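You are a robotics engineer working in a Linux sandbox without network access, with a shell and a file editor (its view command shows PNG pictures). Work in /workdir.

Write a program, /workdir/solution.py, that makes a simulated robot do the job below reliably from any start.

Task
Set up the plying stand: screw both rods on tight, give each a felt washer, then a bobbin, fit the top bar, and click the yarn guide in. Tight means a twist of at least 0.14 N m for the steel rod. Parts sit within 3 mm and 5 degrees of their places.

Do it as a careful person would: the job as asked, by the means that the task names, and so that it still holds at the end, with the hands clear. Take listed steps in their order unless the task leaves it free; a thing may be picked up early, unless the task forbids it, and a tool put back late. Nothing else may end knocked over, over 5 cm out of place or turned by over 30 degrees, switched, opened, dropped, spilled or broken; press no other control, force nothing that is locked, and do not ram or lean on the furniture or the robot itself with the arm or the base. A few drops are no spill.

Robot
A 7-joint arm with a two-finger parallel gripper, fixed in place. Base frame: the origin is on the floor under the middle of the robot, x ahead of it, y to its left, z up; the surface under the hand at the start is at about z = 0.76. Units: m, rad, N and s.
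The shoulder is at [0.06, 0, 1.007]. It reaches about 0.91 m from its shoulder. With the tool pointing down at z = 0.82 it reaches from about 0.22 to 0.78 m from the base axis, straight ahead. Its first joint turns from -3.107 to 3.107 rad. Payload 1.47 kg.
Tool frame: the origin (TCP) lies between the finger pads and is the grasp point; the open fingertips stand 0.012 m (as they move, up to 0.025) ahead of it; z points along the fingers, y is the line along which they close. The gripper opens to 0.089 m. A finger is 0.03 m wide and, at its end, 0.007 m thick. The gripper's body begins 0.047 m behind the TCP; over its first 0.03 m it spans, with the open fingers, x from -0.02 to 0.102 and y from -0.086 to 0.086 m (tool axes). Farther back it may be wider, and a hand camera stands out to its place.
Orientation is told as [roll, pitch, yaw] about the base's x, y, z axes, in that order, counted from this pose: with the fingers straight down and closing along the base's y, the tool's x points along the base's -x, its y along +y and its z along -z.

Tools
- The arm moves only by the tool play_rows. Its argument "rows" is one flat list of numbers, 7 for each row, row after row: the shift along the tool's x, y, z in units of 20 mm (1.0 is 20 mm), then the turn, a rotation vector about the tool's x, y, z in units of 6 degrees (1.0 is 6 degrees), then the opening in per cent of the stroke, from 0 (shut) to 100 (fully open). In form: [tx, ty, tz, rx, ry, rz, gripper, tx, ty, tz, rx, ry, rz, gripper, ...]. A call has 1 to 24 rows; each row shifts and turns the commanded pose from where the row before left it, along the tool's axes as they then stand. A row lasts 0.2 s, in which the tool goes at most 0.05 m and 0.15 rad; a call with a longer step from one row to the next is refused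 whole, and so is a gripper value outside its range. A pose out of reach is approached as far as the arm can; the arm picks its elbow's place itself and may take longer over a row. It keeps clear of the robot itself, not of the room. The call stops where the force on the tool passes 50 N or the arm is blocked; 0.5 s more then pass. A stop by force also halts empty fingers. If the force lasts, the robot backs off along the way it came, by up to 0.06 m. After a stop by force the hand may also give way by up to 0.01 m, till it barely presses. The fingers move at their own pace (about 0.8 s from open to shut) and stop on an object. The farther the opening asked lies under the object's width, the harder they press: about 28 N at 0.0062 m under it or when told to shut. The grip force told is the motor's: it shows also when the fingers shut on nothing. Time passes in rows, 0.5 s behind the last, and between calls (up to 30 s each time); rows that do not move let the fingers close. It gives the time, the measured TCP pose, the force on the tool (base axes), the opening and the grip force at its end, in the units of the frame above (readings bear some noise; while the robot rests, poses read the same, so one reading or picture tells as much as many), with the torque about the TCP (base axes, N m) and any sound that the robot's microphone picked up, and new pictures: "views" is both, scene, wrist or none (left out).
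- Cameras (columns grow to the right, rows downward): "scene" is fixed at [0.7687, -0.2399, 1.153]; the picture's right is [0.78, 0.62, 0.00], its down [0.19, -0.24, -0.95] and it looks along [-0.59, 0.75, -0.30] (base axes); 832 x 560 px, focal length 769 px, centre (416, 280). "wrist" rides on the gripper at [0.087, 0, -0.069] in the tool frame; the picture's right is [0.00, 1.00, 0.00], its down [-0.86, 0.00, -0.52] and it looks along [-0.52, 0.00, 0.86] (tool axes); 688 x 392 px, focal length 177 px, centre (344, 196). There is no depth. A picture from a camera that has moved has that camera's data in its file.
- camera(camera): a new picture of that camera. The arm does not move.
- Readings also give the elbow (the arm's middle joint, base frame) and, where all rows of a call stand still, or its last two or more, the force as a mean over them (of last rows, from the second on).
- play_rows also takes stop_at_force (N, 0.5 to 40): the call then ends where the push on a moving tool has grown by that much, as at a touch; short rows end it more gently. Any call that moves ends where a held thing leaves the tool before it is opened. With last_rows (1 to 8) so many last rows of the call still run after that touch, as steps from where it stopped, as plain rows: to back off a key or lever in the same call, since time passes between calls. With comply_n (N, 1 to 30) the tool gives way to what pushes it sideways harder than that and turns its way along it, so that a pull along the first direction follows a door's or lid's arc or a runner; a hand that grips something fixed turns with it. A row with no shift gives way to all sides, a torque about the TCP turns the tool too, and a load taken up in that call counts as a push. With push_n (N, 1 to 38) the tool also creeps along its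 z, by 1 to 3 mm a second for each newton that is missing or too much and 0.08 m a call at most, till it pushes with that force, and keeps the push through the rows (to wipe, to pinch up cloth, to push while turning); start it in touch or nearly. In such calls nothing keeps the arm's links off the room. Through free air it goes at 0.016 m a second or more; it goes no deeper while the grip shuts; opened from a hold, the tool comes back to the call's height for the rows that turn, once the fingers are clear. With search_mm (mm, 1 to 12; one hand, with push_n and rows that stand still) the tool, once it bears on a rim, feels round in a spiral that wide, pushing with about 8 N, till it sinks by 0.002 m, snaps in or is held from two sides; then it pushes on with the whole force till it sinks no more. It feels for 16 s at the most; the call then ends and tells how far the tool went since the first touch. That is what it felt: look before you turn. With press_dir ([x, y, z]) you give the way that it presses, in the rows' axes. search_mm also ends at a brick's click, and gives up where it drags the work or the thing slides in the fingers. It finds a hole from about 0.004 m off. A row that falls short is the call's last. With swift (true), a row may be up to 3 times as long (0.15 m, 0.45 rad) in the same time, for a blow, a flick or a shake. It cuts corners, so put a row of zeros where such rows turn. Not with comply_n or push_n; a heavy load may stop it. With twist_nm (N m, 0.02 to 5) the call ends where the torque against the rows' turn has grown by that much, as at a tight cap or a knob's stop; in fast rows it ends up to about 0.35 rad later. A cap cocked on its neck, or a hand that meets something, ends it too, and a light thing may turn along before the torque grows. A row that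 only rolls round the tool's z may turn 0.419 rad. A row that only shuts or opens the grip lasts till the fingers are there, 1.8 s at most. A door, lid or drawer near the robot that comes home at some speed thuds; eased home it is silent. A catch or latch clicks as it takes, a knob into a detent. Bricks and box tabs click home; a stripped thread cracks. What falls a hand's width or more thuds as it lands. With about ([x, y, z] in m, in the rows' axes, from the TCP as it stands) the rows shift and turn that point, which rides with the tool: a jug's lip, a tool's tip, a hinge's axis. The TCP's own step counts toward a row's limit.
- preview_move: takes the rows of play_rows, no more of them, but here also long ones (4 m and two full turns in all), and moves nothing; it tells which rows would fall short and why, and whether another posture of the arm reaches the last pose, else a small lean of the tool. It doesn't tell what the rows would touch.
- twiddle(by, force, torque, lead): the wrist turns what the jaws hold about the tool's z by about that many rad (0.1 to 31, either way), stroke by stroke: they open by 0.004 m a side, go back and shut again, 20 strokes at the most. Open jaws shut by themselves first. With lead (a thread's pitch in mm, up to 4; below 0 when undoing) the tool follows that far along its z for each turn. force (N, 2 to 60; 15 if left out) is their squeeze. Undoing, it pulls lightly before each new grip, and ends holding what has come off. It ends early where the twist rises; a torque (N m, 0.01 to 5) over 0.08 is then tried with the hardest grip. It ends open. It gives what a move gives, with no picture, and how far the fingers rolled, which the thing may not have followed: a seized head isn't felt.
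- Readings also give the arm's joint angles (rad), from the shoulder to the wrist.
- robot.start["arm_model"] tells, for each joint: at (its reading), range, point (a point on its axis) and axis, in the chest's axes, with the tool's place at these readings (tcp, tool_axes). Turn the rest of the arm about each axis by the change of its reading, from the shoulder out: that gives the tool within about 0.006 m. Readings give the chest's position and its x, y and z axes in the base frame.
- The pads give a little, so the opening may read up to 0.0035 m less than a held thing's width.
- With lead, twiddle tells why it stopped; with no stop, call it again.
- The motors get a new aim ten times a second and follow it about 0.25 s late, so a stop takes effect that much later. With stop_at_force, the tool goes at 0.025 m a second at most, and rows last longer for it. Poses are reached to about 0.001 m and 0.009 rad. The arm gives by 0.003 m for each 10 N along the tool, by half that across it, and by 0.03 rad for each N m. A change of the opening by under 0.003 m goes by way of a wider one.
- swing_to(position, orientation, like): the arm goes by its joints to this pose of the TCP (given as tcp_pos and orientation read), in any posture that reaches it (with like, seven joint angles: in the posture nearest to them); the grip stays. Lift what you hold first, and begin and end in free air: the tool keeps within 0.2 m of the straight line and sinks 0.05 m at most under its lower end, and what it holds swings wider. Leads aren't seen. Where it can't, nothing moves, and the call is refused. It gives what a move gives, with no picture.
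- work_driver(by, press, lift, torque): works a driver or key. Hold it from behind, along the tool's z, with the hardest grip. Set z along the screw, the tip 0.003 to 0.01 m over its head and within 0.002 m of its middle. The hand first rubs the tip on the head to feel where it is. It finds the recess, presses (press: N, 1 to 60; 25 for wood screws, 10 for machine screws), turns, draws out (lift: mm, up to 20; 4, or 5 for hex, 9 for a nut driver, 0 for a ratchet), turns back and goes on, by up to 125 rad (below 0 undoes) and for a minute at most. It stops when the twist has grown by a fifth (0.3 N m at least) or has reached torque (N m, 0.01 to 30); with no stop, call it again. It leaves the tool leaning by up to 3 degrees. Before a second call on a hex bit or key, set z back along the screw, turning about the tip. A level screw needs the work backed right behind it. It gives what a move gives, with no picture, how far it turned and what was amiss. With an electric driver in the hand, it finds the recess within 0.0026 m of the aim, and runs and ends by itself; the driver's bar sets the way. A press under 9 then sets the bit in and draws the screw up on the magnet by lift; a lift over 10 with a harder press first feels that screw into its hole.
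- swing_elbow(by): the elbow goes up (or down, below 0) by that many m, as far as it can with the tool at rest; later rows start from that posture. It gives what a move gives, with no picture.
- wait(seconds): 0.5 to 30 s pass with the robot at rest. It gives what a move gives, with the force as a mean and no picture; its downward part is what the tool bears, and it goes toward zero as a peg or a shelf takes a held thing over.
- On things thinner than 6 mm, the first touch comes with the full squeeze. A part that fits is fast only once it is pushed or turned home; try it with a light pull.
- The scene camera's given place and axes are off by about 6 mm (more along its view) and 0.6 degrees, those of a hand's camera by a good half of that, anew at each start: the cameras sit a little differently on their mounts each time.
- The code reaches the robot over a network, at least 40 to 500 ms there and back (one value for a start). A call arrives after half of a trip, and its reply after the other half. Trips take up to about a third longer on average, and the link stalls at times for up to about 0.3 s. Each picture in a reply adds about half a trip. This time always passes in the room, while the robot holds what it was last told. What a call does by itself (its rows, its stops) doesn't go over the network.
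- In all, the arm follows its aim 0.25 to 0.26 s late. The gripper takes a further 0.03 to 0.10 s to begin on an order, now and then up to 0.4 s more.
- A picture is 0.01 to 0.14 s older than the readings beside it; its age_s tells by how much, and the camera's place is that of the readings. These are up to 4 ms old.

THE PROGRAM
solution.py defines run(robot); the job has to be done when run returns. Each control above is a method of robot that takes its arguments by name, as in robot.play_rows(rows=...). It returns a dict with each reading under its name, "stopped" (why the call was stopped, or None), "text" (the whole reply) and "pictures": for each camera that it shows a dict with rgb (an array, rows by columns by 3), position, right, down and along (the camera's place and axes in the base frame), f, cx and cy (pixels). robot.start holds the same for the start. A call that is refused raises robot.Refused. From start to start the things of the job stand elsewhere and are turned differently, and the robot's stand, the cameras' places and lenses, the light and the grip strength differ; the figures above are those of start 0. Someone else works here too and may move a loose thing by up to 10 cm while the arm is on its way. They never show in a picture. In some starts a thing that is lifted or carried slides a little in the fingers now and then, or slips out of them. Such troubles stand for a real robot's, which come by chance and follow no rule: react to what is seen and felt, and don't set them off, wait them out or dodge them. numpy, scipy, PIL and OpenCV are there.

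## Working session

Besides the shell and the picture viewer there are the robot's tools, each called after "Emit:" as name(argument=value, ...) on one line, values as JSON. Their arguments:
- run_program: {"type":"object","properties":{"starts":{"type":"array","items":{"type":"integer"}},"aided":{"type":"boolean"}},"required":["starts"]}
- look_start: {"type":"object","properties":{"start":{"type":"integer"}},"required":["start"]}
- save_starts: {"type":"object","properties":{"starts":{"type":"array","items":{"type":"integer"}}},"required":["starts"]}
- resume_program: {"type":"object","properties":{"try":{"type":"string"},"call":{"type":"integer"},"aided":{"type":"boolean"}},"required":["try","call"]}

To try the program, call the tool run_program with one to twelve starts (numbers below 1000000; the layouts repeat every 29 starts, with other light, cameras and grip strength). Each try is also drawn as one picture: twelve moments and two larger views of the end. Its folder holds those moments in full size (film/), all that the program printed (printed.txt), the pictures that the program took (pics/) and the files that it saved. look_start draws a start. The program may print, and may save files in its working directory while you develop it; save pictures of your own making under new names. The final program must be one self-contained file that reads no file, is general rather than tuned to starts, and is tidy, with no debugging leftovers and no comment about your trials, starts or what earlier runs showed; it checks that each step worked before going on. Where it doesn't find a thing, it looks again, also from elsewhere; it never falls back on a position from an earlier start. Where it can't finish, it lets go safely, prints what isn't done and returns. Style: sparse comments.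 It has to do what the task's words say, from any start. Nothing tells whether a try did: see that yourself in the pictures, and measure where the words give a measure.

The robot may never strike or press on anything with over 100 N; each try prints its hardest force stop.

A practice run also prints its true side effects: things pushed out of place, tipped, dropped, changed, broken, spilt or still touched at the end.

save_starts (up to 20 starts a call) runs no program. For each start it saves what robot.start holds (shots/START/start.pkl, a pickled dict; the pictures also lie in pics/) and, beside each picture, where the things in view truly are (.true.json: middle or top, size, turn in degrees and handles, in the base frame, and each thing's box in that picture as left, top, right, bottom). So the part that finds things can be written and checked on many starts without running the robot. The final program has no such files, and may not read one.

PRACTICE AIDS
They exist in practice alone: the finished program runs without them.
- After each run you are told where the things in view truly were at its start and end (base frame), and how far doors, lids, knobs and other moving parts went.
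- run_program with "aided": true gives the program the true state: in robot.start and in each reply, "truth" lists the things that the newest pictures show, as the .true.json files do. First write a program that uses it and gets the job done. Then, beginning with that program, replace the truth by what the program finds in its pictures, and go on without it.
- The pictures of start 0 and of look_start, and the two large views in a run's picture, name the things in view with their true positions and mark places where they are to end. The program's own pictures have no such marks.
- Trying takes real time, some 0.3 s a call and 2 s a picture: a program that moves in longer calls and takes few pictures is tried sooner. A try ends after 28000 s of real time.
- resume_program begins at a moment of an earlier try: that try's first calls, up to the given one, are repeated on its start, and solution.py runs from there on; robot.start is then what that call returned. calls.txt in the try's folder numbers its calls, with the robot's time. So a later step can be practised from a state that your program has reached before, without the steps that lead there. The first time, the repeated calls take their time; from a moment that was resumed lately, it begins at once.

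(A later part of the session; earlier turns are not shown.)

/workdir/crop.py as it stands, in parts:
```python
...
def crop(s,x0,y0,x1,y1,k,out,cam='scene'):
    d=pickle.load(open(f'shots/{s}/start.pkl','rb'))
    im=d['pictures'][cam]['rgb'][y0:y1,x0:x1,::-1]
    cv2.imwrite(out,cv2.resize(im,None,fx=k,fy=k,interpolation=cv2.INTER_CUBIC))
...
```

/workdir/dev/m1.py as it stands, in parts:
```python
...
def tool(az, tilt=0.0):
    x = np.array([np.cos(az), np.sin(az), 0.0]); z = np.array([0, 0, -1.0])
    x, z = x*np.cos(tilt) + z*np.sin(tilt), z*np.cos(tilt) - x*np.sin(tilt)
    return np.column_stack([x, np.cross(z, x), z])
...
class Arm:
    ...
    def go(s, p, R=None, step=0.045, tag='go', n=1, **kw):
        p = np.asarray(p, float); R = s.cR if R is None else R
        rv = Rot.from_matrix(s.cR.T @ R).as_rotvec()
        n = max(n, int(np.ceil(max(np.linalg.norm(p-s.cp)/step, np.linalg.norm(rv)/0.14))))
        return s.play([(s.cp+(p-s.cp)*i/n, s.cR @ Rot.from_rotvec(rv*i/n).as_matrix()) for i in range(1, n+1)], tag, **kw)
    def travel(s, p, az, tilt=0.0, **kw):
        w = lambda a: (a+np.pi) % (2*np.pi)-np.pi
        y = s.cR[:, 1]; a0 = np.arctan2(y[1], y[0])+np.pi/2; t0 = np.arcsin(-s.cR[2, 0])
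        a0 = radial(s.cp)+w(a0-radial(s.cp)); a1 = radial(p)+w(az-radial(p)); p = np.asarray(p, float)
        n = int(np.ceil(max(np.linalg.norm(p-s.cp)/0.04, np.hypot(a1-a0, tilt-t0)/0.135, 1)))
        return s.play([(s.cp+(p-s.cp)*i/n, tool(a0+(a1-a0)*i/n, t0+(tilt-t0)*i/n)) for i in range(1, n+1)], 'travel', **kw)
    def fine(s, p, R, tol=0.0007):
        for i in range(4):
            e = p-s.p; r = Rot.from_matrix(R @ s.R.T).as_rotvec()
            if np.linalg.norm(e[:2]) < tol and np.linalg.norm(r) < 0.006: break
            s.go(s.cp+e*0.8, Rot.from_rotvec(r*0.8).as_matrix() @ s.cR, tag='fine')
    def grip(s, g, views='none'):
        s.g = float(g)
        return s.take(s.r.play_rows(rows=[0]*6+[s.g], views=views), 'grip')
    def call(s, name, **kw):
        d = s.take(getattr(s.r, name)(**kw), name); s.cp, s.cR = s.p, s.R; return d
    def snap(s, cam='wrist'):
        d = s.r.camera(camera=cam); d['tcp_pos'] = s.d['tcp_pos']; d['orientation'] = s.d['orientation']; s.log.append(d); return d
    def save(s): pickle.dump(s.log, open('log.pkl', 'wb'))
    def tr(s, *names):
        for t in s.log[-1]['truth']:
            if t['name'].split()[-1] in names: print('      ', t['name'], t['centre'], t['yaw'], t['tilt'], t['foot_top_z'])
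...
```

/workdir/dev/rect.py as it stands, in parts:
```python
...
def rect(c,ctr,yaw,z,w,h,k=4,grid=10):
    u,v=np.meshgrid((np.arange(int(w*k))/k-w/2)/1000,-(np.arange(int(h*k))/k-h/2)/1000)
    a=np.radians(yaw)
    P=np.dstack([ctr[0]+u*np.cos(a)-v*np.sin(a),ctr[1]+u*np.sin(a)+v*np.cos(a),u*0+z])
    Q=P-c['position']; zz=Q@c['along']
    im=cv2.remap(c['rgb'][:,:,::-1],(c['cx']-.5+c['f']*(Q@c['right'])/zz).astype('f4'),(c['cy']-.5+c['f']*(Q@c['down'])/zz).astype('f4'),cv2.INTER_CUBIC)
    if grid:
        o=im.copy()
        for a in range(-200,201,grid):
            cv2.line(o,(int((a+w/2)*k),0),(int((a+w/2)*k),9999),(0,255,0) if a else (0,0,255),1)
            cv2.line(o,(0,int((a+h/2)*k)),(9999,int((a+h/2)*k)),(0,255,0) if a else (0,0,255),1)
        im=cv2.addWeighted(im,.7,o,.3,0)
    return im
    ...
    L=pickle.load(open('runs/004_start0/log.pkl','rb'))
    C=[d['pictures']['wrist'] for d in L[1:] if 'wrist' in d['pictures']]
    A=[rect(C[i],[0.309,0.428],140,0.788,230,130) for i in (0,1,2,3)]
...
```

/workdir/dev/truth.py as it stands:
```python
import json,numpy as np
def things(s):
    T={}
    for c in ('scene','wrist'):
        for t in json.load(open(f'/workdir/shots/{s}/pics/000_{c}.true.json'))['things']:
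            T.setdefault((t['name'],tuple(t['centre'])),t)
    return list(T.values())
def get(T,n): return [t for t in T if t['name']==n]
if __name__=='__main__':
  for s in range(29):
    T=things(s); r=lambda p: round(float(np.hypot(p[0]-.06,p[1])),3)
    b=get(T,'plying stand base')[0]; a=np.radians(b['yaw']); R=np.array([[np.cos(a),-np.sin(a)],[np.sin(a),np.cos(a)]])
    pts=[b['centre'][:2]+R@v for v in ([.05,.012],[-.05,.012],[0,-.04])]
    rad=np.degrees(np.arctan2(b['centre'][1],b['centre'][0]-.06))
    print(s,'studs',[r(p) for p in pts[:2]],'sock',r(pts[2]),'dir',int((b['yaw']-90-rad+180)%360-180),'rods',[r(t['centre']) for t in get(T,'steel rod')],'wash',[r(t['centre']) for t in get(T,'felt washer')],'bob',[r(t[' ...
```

View /workdir/v/a.png

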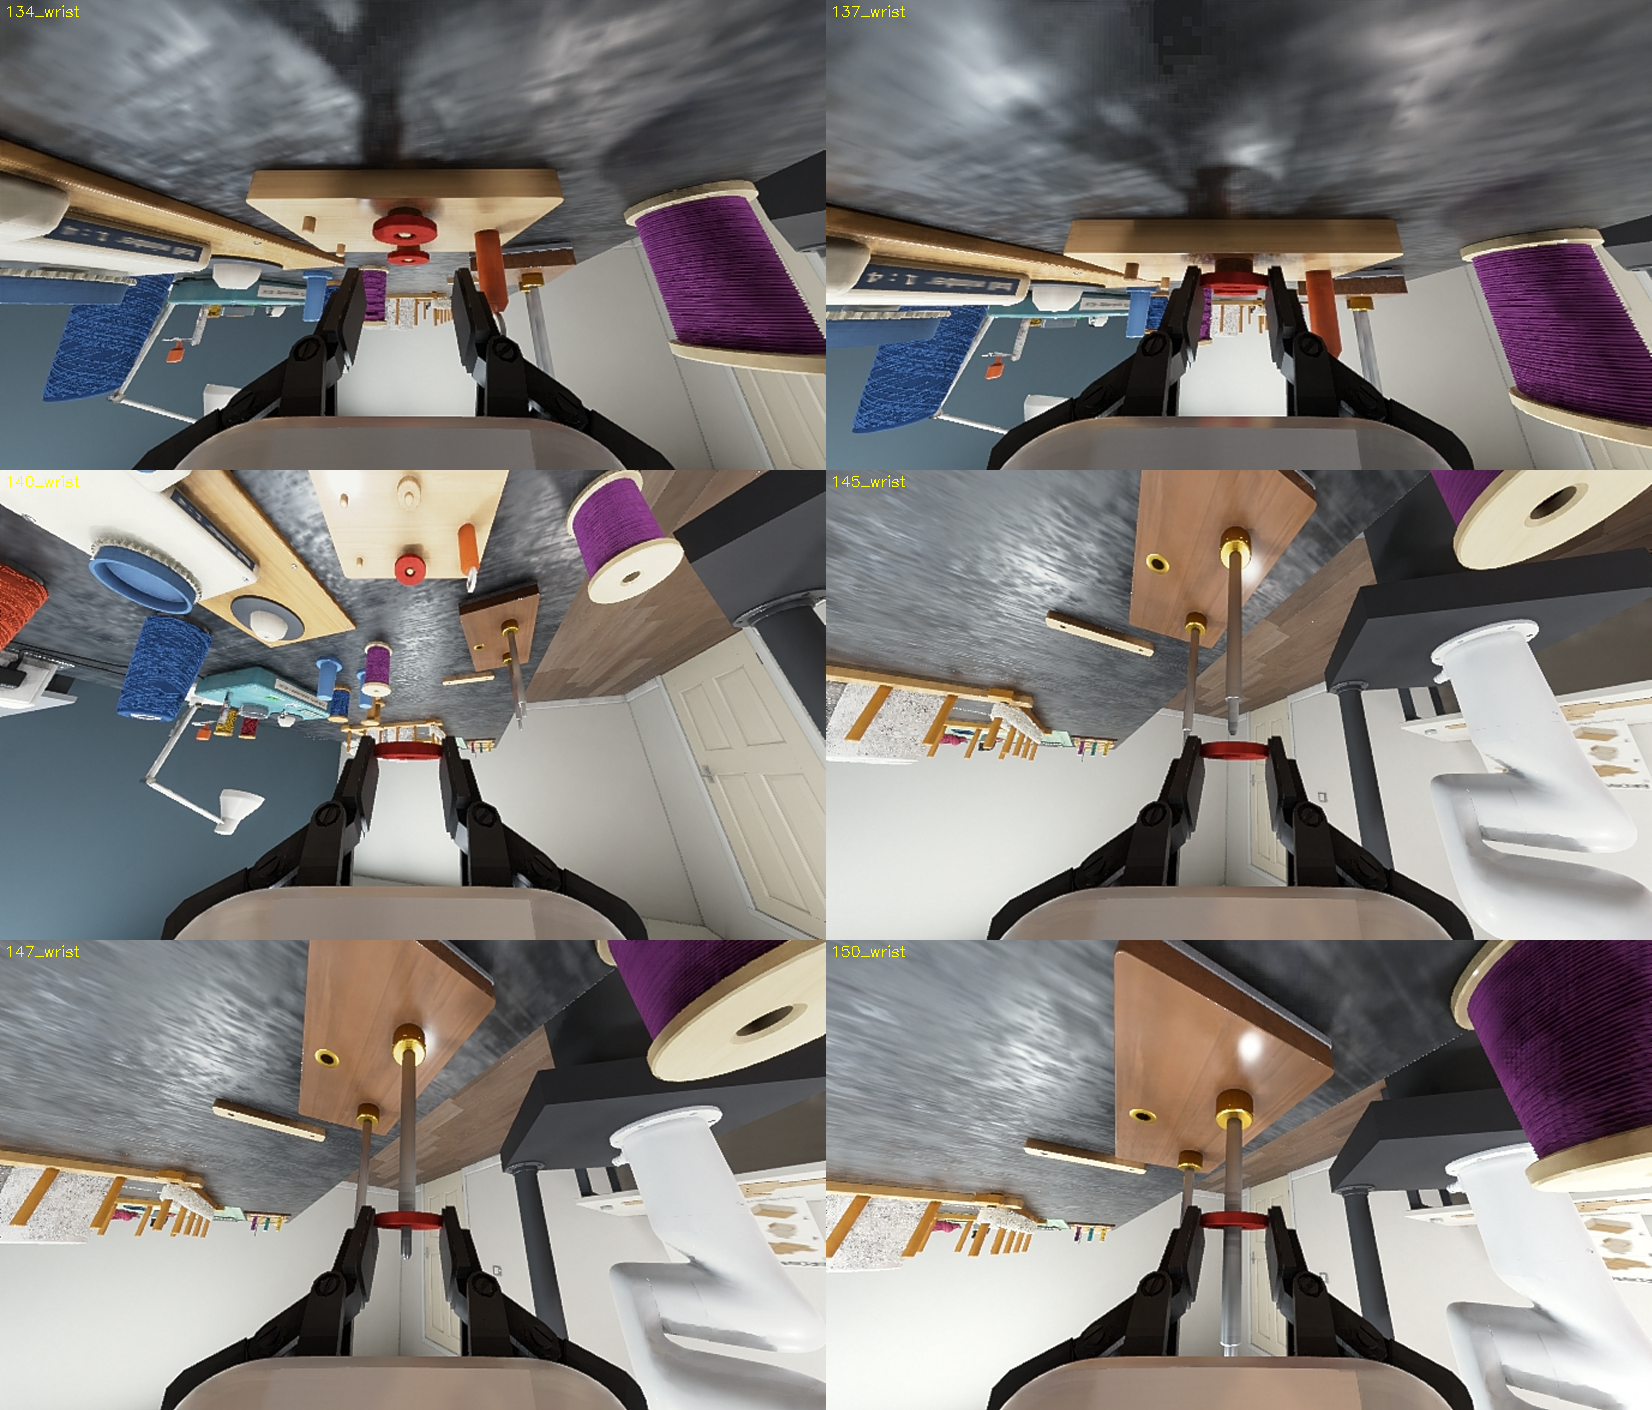

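View /workdir/start0/pics/000_scene.png

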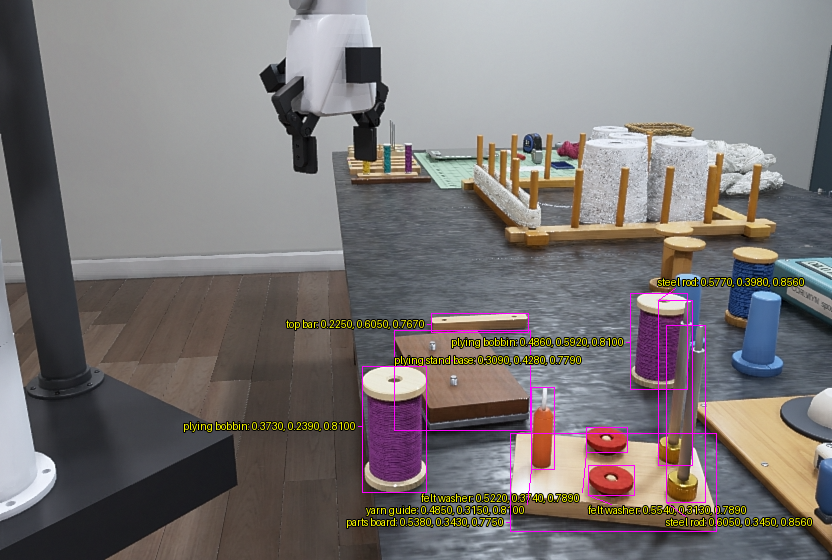

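```bash
cd /workdir; cat > dev/e7.py <<'EOF'
def run(robot):
    a = Arm(robot)
    try:
        S = [np.array([0.3367, 0.3826, 0]), np.array([0.2592, 0.4465, 0])]
        def pose(P, az, t, g): return P-tool(az, t) @ np.array(g), tool(az, t)
        def pick(P, az, t, g, gap, name, H=1.03):
            a.g = gap; p, R = pose(np.array(P), az, t, g)
            a.go(np.r_[a.cp[:2], H]); a.travel(np.r_[p[:2], H], az, t)
            a.go(p+UP*0.03); a.snap(); a.go(p, step=0.005, stop_at_force=4); a.fine(p, R)
            a.grip(0, 'both'); a.tr(name)
            a.go(a.cp+UP*0.03, step=0.01); a.call('wait', seconds=1); a.go(np.r_[a.cp[:2], H], views='both'); a.tr(name, 'board')
        def over(P, az, t, g, name, H=1.03):
            p, R = pose(np.array(P), az, t, g)
            a.go(np.r_[a.cp[:2], H]); a.travel(np.r_[p[:2], H], az, t); a.go(p); a.fine(p, R); a.snap(); a.snap('scene'); a.tr(name)
        t = D(20); g = [0.003, 0, 0.012]
        pick([0.485, 0.315, 0.823], D(28), t, g, 45, 'guide', H=1.05)
        sock = (S[0]+S[1])/2+0.052*np.array([np.cos(D(50.5)), np.sin(D(50.5)), 0])
        over(sock+UP*(0.793+0.059), D(50.5), t, g, 'guide', H=1.05)
        for f in (3, 5, 5, 5, 5):
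            a.go(a.cp-UP*0.022, step=0.002, stop_at_force=f, views='both'); a.tr('guide', 'base')
        a.go(a.cp+UP*0.01, step=0.001, stop_at_force=20, views='scene'); a.tr('guide', 'base')
        a.grip(45)
        a.go(np.r_[a.cp[:2], 1.05], views='both')
    finally:
        a.save()
EOF
cat dev/m1.py dev/e7.py > solution.py
```

```text
(no output)
```

Emit:
resume_program(try="007_start0", call=106, aided=true)

```text
start 0: the program ran to its end; ended at 478 s after 25 calls; force stops 0; side effects: none; picture: runs/010_start0/film.png
truly, at the start (base frame, m): plying stand base middle [0.309, 0.428, 0.779], turned 140.0 degrees; felt washer middle [0.522, 0.374, 0.789], turned -62.0 degrees; plying bobbin middle [0.373, 0.239, 0.81], turned -178.0 degrees; felt washer middle [0.554, 0.313, 0.789], turned -62.0 degrees; plying bobbin middle [0.486, 0.592, 0.81], turned -112.0 degrees; top bar middle [0.225, 0.605, 0.767], turned -135.0 degrees; steel rod middle [0.577, 0.398, 0.856], turned -62.0 degrees; steel rod middle [0.605, 0.345, 0.856], turned -62.0 degrees; yarn guide middle [0.485, 0.315, 0.81], turned -62.0 degrees; parts board middle [0.538, 0.343, 0.775], turned -62.0 degrees
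truly, at the end (base frame, m): plying stand base middle [0.308, 0.427, 0.779], turned 141.0 degrees; felt washer middle [0.522, 0.374, 0.789], turned -62.0 degrees; plying bobbin middle [0.373, 0.239, 0.81], turned -178.0 degrees; felt washer middle [0.554, 0.313, 0.789], turned -62.0 degrees; plying bobbin middle [0.486, 0.592, 0.81], turned -112.0 degrees; top bar middle [0.225, 0.605, 0.767], turned -135.0 degrees; steel rod middle [0.259, 0.446, 0.867], turned -84.0 degrees; steel rod middle [0.337, 0.383, 0.867], turned -66.0 degrees; yarn guide middle [0.331, 0.455, 0.822], turned -39.0 degrees; parts board middle [0.538, 0.343, 0.775], turned -62.0 degrees; ball winder core middle [0.473, 0.714, 0.807], turned -45.0 degrees; ball winder core middle [0.572, 0.7, 0.807], turned -45.0 degrees
truly, parts that move: ball winder crank turns from 0 (shut) to 360 (open) degrees: 0 at the start, 0 to 0 on the way, 0 at the end; ball winder chuck turns from 0 (shut) to 360 (open) degrees: 0 at the start, 0 to 0 on the way, 0 at the end
 as was asked; the commanded pose now lies on the row's line, as far along as the tool got"]
       plying stand base [0.308, 0.427, 0.779] 141.0 0 [0.76, 0.798]
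       yarn guide [0.331, 0.455, 0.821] -40.0 0 [0.775, 0.867]
20 go t 467.6 [0.3318, 0.4562, 0.8468] [-0.003, -0.349, -2.26] F [0.4, -0.2, 0.5] [-0.02, -0.02, 0.0] gap 0.0186 28.5 q7 0.234 stopped in row 3: the force on the tool changed by as much as was asked; the commanded pose now lies on the row's line, as far along as the tool got ["stopped in row 3: the force on the tool changed by as much as was asked; the commanded pose now lies on the row's line, as far along as the tool got"]
       plying stand base [0.308, 0.427, 0.779] 141.0 0 [0.76, 0.798]
       yarn guide [0.331, 0.455, 0.821] -40.0 0 [0.775, 0.867]
21 go t 469.4 [0.3318, 0.4562, 0.8468] [-0.003, -0.349, -2.26] F [-0.1, -0.9, 0.2] [-0.02, -0.04, 0.0] gap 0.0186 28.2 q7 0.234 stopped in row 4: the force on the tool changed by as much as was asked; the commanded pose now lies on the row's line, as far along as the tool got ["stopped in row 4: the force on the tool changed by as much as was asked; the commanded pose now lies on the row's line, as far along as the tool got"]
       plying stand base [0.308, 0.427, 0.779] 141.0 0 [0.76, 0.798]
       yarn guide [0.331, 0.455, 0.821] -40.0 0 [0.775, 0.867]
22 go t 471.1 [0.3318, 0.4562, 0.8469] [-0.003, -0.349, -2.262] F [-0.5, 0.2, 0.7] [-0.02, -0.08, -0.02] gap 0.0186 27.7 q7 0.234 stopped in row 3: the force on the tool changed by as much as was asked; the commanded pose now lies on the row's line, as far along as the tool got ["stopped in row 3: the force on the tool changed by as much as was asked; the commanded pose now lies on the row's line, as far along as the tool got"]
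       plying stand base [0.308, 0.427, 0.779] 141.0 0 [0.76, 0.798]
       yarn guide [0.331, 0.455, 0.821] -40.0 0 [0.775, 0.867]
23 go t 474.6 [0.3322, 0.4557, 0.8567] [-0.005, -0.358, -2.251] F [-0.1, -0.6, -0.1] [-0.03, 0.01, -0.01] gap 0.0186 28.5 q7 0.225 None ['heard: pop']
       plying stand base [0.308, 0.427, 0.779] 141.0 0 [0.76, 0.798]
       yarn guide [0.331, 0.454, 0.831] -39.0 0 [0.785, 0.877]
24 grip t 476.0 [0.3322, 0.4557, 0.8568] [-0.005, -0.356, -2.252] F [0.3, 0.2, 0.4] [0.01, -0.02, -0.04] gap 0.0396 0.1 q7 0.225 None ['mean force: [0.15, -0.26, -0.15]']
25 go t 477.8 [0.3306, 0.4554, 1.0504] [-0.007, -0.351, -2.253] F [0.2, -0.4, -0.2] [-0.02, 0.01, 0.0] gap 0.0396 0.1 q7 0.23 None []
```

```bash
cd /workdir; cut -c1-150 runs/010*/printed.txt | sed -n 1,60p; grep -o "heard[^']*" runs/010*/printed.txt; ls runs/010*/pics | grep png | tr '\n' ' '
```

```text
1 go t 436.2 [0.2615, 0.4459, 1.05] [0.007, 0.0, 1.642] F [-0.3, 0.0, 0.3] [-0.03, 0.03, 0.0] gap 0.0399 0.0 q7 2.651 None []
2 travel t 440.1 [0.4873, 0.3152, 1.0506] [0.0, -0.351, -2.658] F [-1.0, 0.6, -0.5] [0.01, -0.02, 0.04] gap 0.0399 0.1 q7 0.195 None []
3 go t 442.0 [0.4849, 0.3158, 0.8654] [-0.002, -0.351, -2.658] F [-0.4, 0.2, -0.3] [0.05, -0.02, -0.01] gap 0.0399 0.0 q7 0.185 None []
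5 go t 444.6 [0.4855, 0.3145, 0.8361] [-0.002, -0.351, -2.658] F [0.3, 0.3, 0.1] [0.0, 0.02, -0.02] gap 0.0399 0.2 q7 0.185 None []
6 fine t 445.6 [0.4865, 0.3159, 0.8355] [-0.002, -0.351, -2.649] F [-0.3, 0.1, -0.6] [0.0, 0.0, 0.02] gap 0.0399 0.2 q7 0.178 None []
7 grip t 447.0 [0.4866, 0.3158, 0.8356] [-0.002, -0.351, -2.649] F [0.1, 0.5, 0.0] [0.0, 0.02, 0.04] gap 0.0186 27.9 q7 0.178 None ['mean force: [-0.0
       yarn guide [0.485, 0.315, 0.81] -62.0 0 [0.764, 0.856]
8 go t 449.0 [0.487, 0.3163, 0.8665] [-0.002, -0.351, -2.649] F [-0.3, 0.5, -0.8] [-0.01, 0.02, -0.02] gap 0.0186 28.0 q7 0.178 None []
9 wait t 450.8 [0.4869, 0.3162, 0.8661] [-0.002, -0.351, -2.649] F [0.2, 0.6, -0.3] [0.0, 0.01, 0.03] gap 0.0186 28.4 q7 0.178 None ['mean force: [-0.
10 go t 452.6 [0.486, 0.3158, 1.0485] [-0.002, -0.354, -2.649] F [-0.1, -0.7, -0.9] [-0.04, 0.02, 0.03] gap 0.0186 27.7 q7 0.188 None []
       yarn guide [0.484, 0.315, 1.023] -62.0 0 [0.977, 1.069]
       parts board [0.538, 0.343, 0.775] -62.0 0 [0.76, 0.791]
11 go t 453.8 [0.4863, 0.3162, 1.05] [-0.002, -0.351, -2.649] F [0.2, -0.4, 0.3] [0.02, 0.03, 0.02] gap 0.0186 27.7 q7 0.188 None ['mean force: [0.45,
12 travel t 456.0 [0.3293, 0.4548, 1.0489] [0.005, -0.344, -2.264] F [-1.8, -0.4, -0.3] [-0.04, -0.02, 0.02] gap 0.0186 28.5 q7 0.239 None []
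13 go t 457.9 [0.3314, 0.4556, 0.865] [0.007, -0.34, -2.264] F [0.3, -0.7, -0.1] [0.05, -0.04, 0.0] gap 0.0186 27.8 q7 0.237 None []
14 fine t 458.9 [0.3311, 0.455, 0.8626] [0.005, -0.35, -2.264] F [-0.6, 0.6, -0.3] [0.01, 0.0, 0.03] gap 0.0186 27.8 q7 0.237 None []
15 fine t 459.9 [0.3322, 0.4556, 0.8638] [-0.005, -0.349, -2.26] F [0.5, 0.5, -0.5] [0.03, 0.01, 0.01] gap 0.0186 27.3 q7 0.23 None []
       yarn guide [0.331, 0.454, 0.838] -40.0 0 [0.792, 0.884]
18 go t 464.0 [0.3318, 0.4562, 0.8468] [-0.003, -0.349, -2.26] F [0.0, 1.7, -1.8] [0.0, -0.08, -0.02] gap 0.0186 28.4 q7 0.234 stopped in row 12: the 
       plying stand base [0.308, 0.427, 0.779] 141.0 0 [0.76, 0.798]
       yarn guide [0.331, 0.455, 0.821] -40.0 0 [0.775, 0.867]
19 go t 465.9 [0.3318, 0.4562, 0.8468] [-0.003, -0.349, -2.26] F [-1.2, 0.0, -0.3] [-0.03, -0.04, 0.01] gap 0.0186 27.6 q7 0.234 stopped in row 4: the
       plying stand base [0.308, 0.427, 0.779] 141.0 0 [0.76, 0.798]
       yarn guide [0.331, 0.455, 0.821] -40.0 0 [0.775, 0.867]
20 go t 467.6 [0.3318, 0.4562, 0.8468] [-0.003, -0.349, -2.26] F [0.4, -0.2, 0.5] [-0.02, -0.02, 0.0] gap 0.0186 28.5 q7 0.234 stopped in row 3: the f
       plying stand base [0.308, 0.427, 0.779] 141.0 0 [0.76, 0.798]
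       yarn guide [0.331, 0.455, 0.821] -40.0 0 [0.775, 0.867]
21 go t 469.4 [0.3318, 0.4562, 0.8468] [-0.003, -0.349, -2.26] F [-0.1, -0.9, 0.2] [-0.02, -0.04, 0.0] gap 0.0186 28.2 q7 0.234 stopped in row 4: the 
       plying stand base [0.308, 0.427, 0.779] 141.0 0 [0.76, 0.798]
       yarn guide [0.331, 0.455, 0.821] -40.0 0 [0.775, 0.867]
22 go t 471.1 [0.3318, 0.4562, 0.8469] [-0.003, -0.349, -2.262] F [-0.5, 0.2, 0.7] [-0.02, -0.08, -0.02] gap 0.0186 27.7 q7 0.234 stopped in row 3: th
       plying stand base [0.308, 0.427, 0.779] 141.0 0 [0.76, 0.798]
       yarn guide [0.331, 0.455, 0.821] -40.0 0 [0.775, 0.867]
23 go t 474.6 [0.3322, 0.4557, 0.8567] [-0.005, -0.358, -2.251] F [-0.1, -0.6, -0.1] [-0.03, 0.01, -0.01] gap 0.0186 28.5 q7 0.225 None ['heard: pop']
       plying stand base [0.308, 0.427, 0.779] 141.0 0 [0.76, 0.798]
       yarn guide [0.331, 0.454, 0.831] -39.0 0 [0.785, 0.877]
24 grip t 476.0 [0.3322, 0.4557, 0.8568] [-0.005, -0.356, -2.252] F [0.3, 0.2, 0.4] [0.01, -0.02, -0.04] gap 0.0396 0.1 q7 0.225 None ['mean force: [0
25 go t 477.8 [0.3306, 0.4554, 1.0504] [-0.007, -0.351, -2.253] F [0.2, -0.4, -0.2] [-0.02, 0.01, 0.0] gap 0.0396 0.1 q7 0.23 None []
heard: snap
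heard: pop
130_scene.png 130_wrist.png 134_wrist.png 137_scene.png 137_wrist.png 140_scene.png 140_wrist.png 146_wrist.png 147_scene.png 148_scene.png 148_wrist.png 149_scene.png 149_wrist.png 150_scene.png 150_wrist.png 151_scene.png 151_wrist.png 152_scene.png 152_wrist.png 153_scene.png 155_scene.png 155_wrist.png 
```

```bash
cd /workdir; cat > dev/lay.py <<'EOF'
import sys,pickle,numpy as np,cv2
sys.path.insert(0,'dev')
from truth import *
tiles=[]
for s in range(29):
    T=things(s); d=pickle.load(open(f'shots/{s}/start.pkl','rb'))
    im=np.full((330,330,3),255,np.uint8); k=300
    px=lambda p:(int(30+k*(p[0]+0.0)),int(300-k*(p[1]+0.0)))
    cv2.circle(im,px([0.06,0]),int(0.72*k),(200,200,200),1); cv2.circle(im,px([0.06,0]),4,(0,0,0),-1)
    col={'plying stand base':(20,60,130),'parts board':(100,200,230),'felt washer':(0,0,255),'plying bobbin':(160,0,160),'top bar':(0,160,0),'steel rod':(0,0,0),'yarn guide':(0,128,255)}
    for t in T:
        c=np.array(t['centre'][:2]); a=np.radians(t['yaw']); R=np.array([[np.cos(a),-np.sin(a)],[np.sin(a),np.cos(a)]])
        P=[px(c+R@(np.array(v)*t['size'][:2]/2)) for v in ([1,1],[1,-1],[-1,-1],[-1,1])]
        cv2.polylines(im,[np.array(P)],True,col.get(t['name'],(255,150,0)),1)
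        if t['name']=='plying stand base': cv2.circle(im,px(c+R@[0,-.036]),2,(0,0,0),-1)
    cv2.drawMarker(im,px(d['tcp_pos']),(0,0,255),0,8); cv2.putText(im,str(s),(4,14),0,.5,(0,0,0))
    sc=d['pictures']['scene']; p=np.array(sc['position']); cv2.line(im,px(p),px(p+np.array(sc['along'])*.3),(0,200,200))
    tiles.append(im)
    w=d['pictures']['wrist']
    if s<6: print(s,w['f'],w['rgb'].shape,w['position'],w['along'],sc['f'],sc['rgb'].shape, [k for k in w])
tiles.append(im*0)
cv2.imwrite('v/a.png',np.vstack([np.hstack(tiles[i:i+6]) for i in range(0,30,6)]))
print(sorted({round(pickle.load(open(f'shots/{s}/start.pkl','rb'))['pictures']['wrist']['f']) for s in range(29)}))
print({t['name'] for s in range(29) for t in things(s)})
EOF
python3 dev/lay.py; python3 - <<'EOF'
import pickle
L=pickle.load(open('/workdir/runs/010_start0/log.pkl','rb'))
print(L[18]['text']); print([k for k in L[18]])
print(L[0].get('arm_model'))
print(pickle.load(open('/workdir/shots/0/start.pkl','rb'))['arm_model'])
EOF
```

```text
0 177.2 (392, 688, 3) [0.0879 0.3796 1.0946] [ 0.5175  0.001  -0.8557] 769.3 (560, 832, 3) ['position', 'right', 'down', 'along', 'f', 'cx', 'cy', 'age_s', 'rgb']
time: 464.0
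tcp_pos: [0.3318, 0.4562, 0.8468]
orientation: [-0.003, -0.349, -2.26]
ft_force: [0.0, 1.7, -1.8]
ft_torque: [0.0, -0.08, -0.02]
finger_gap: 0.0186
gripper_force: 28.4
joint angles: [0.757, 0.634, 0.333, 1.511, -0.133, 1.374, 0.234]
elbow: [0.2021, 0.1604, 1.2122]
joints allow a turn about the tool's z of: [3.142, -3.665]
chest position: [-0.0, 0.0001, 1.0071]
chest axes: [[1.0, 0.0, 0.0], [0.0, 1.0, -0.0001], [0.0, 0.0001, 1.0]]
heard: snap
stopped in row 12: the force on the tool changed by as much as was asked; the commanded pose now lies on the row's line, as far along as the tool got
['stopped', 'text', 'time', 'tcp_pos', 'orientation', 'ft_force', 'ft_torque', 'finger_gap', 'gripper_force', 'joint angles', 'elbow', "joints allow a turn about the tool's z of", 'chest position', 'chest axes', 'heard', 'stopped in row 12', 'truth', 'pictures']
{'at': [1.29137, -0.27367, -0.01257, 2.15601, -0.00367, 1.25943, -1.86174], 'range': [[-3.05433, 3.05433], [-2.02458, 2.05949], [-3.05433, 3.05433], [-0.05236, 3.15905], [-3.05433, 3.05433], [-1.65806, 3.10669], [-3.05433, 3.05433]], 'point': [[0.06, 0.0, 0.0], [0.06, 0.0, 0.0], [0.0381, -0.0761, 0.2821], [0.0527, -0.0277, 0.2963], [0.1532, 0.3073, 0.2651], [0.1532, 0.3073, 0.2651], [0.175, 0.3801, 0.1681]], 'axis': [[0.0, 0.0, 1.0], [-0.9612, 0.2759, 0.0], [-0.0746, -0.2599, 0.9628], [-0.9578, 0.2876, 0.0034], [0.2727, 0.912, -0.3064], [-0.9581, 0.2865, 0.0], [0.0, 0.0, -1.0]], 'slides': [False, False, False, False, False, False, False], 'tcp': [0.175, 0.3801, 0.0183], 'tool_axes': [[-1.0, -0.0004, 0.0], [-0.0004, 1.0, 0.0], [0.0, 0.0, -1.0]]}
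{'at': [1.29137, -0.27367, -0.01257, 2.15601, -0.00367, 1.25943, -1.86174], 'range': [[-3.05433, 3.05433], [-2.02458, 2.05949], [-3.05433, 3.05433], [-0.05236, 3.15905], [-3.05433, 3.05433], [-1.65806, 3.10669], [-3.05433, 3.05433]], 'point': [[0.06, 0.0, 0.0], [0.06, 0.0, 0.0], [0.0381, -0.0761, 0.2821], [0.0527, -0.0277, 0.2963], [0.1532, 0.3073, 0.2651], [0.1532, 0.3073, 0.2651], [0.175, 0.3801, 0.1681]], 'axis': [[0.0, 0.0, 1.0], [-0.9612, 0.2759, 0.0], [-0.0746, -0.2599, 0.9628], [-0.9578, 0.2876, 0.0034], [0.2727, 0.912, -0.3064], [-0.9581, 0.2865, 0.0], [0.0, 0.0, -1.0]], 'slides': [False, False, False, False, False, False, False], 'tcp': [0.175, 0.3801, 0.0183], 'tool_axes': [[-1.0, -0.0004, 0.0], [-0.0004, 1.0, 0.0], [0.0, 0.0, -1.0]]}Traceback (most recent call last):
  File "/workdir/dev/lay.py", line 12, in <module>
    c=np.array(t['centre'][:2]); a=np.radians(t['yaw']); R=np.array([[np.cos(a),-np.sin(a)],[np.sin(a),np.cos(a)]])
                                              ~^^^^^^^
KeyError: 'yaw'
```

View /workdir/v/a.png

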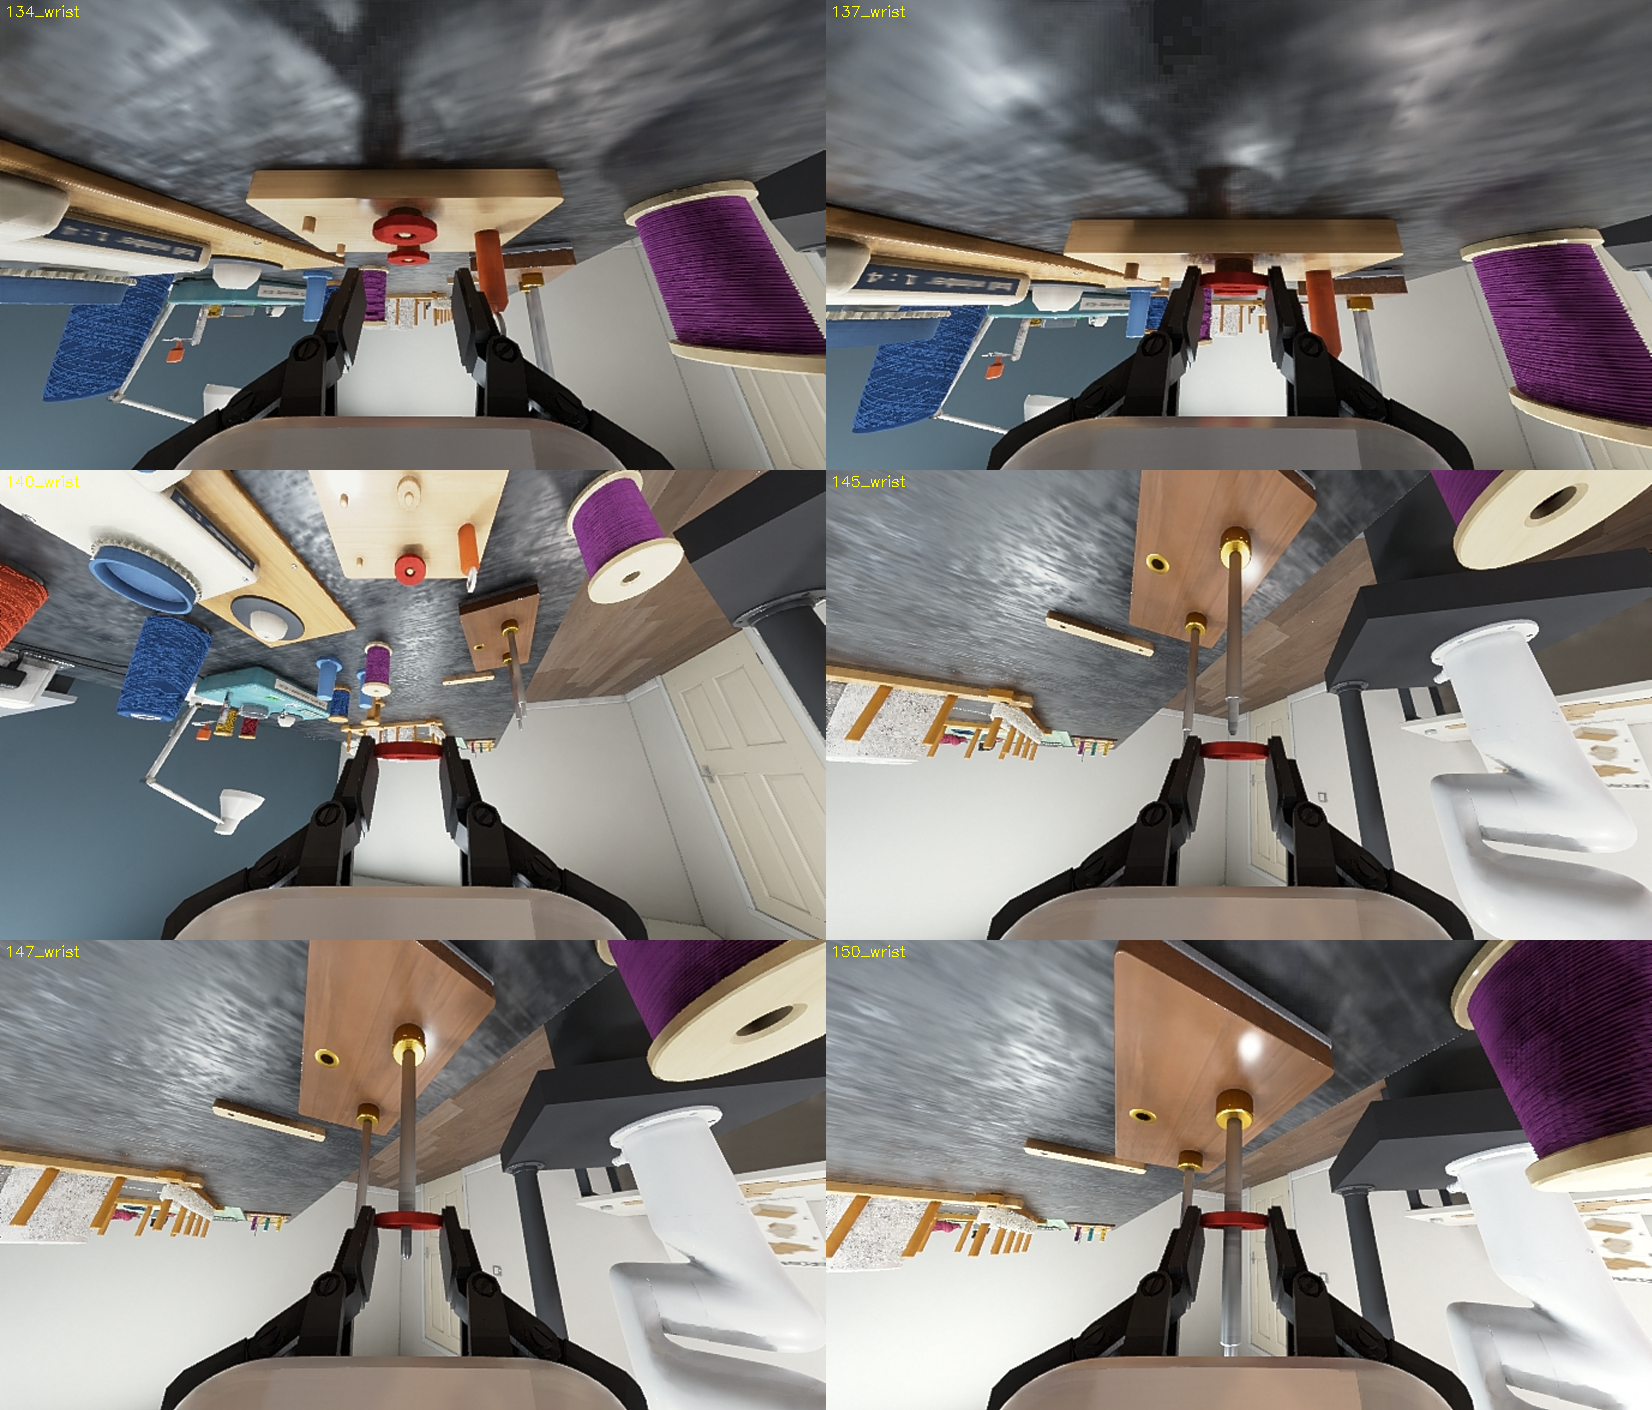

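```bash
cd /workdir; sed -i "s/^    for t in T:$/    for t in [t for t in T if 'yaw' in t]:/" dev/lay.py; python3 dev/lay.py
```

```text
0 177.2 (392, 688, 3) [0.0879 0.3796 1.0946] [ 0.5175  0.001  -0.8557] 769.3 (560, 832, 3) ['position', 'right', 'down', 'along', 'f', 'cx', 'cy', 'age_s', 'rgb']
1 177.2 (392, 688, 3) [0.357  0.1339 1.1053] [ 5.169e-01  6.000e-04 -8.560e-01] 696.0 (560, 832, 3) ['position', 'right', 'down', 'along', 'f', 'cx', 'cy', 'age_s', 'rgb']
2 177.2 (392, 688, 3) [0.0892 0.4529 1.0994] [ 5.17e-01  3.00e-04 -8.56e-01] 738.6 (560, 832, 3) ['position', 'right', 'down', 'along', 'f', 'cx', 'cy', 'age_s', 'rgb']
3 177.2 (392, 688, 3) [0.1994 0.2779 1.0953] [ 5.194e-01 -7.000e-04 -8.546e-01] 757.7 (560, 832, 3) ['position', 'right', 'down', 'along', 'f', 'cx', 'cy', 'age_s', 'rgb']
4 177.2 (392, 688, 3) [0.1728 0.4129 1.1227] [ 5.178e-01  6.000e-04 -8.555e-01] 693.4 (560, 832, 3) ['position', 'right', 'down', 'along', 'f', 'cx', 'cy', 'age_s', 'rgb']
5 177.2 (392, 688, 3) [-0.0482  0.435   1.1146] [ 0.5185  0.0014 -0.855 ] 769.3 (560, 832, 3) ['position', 'right', 'down', 'along', 'f', 'cx', 'cy', 'age_s', 'rgb']
[177]
{'felt washer', 'parts board', 'plying stand base', 'ball winder chuck', 'top bar', 'steel rod', 'yarn guide', 'plying bobbin', 'ball winder core', 'ball winder crank'}
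```

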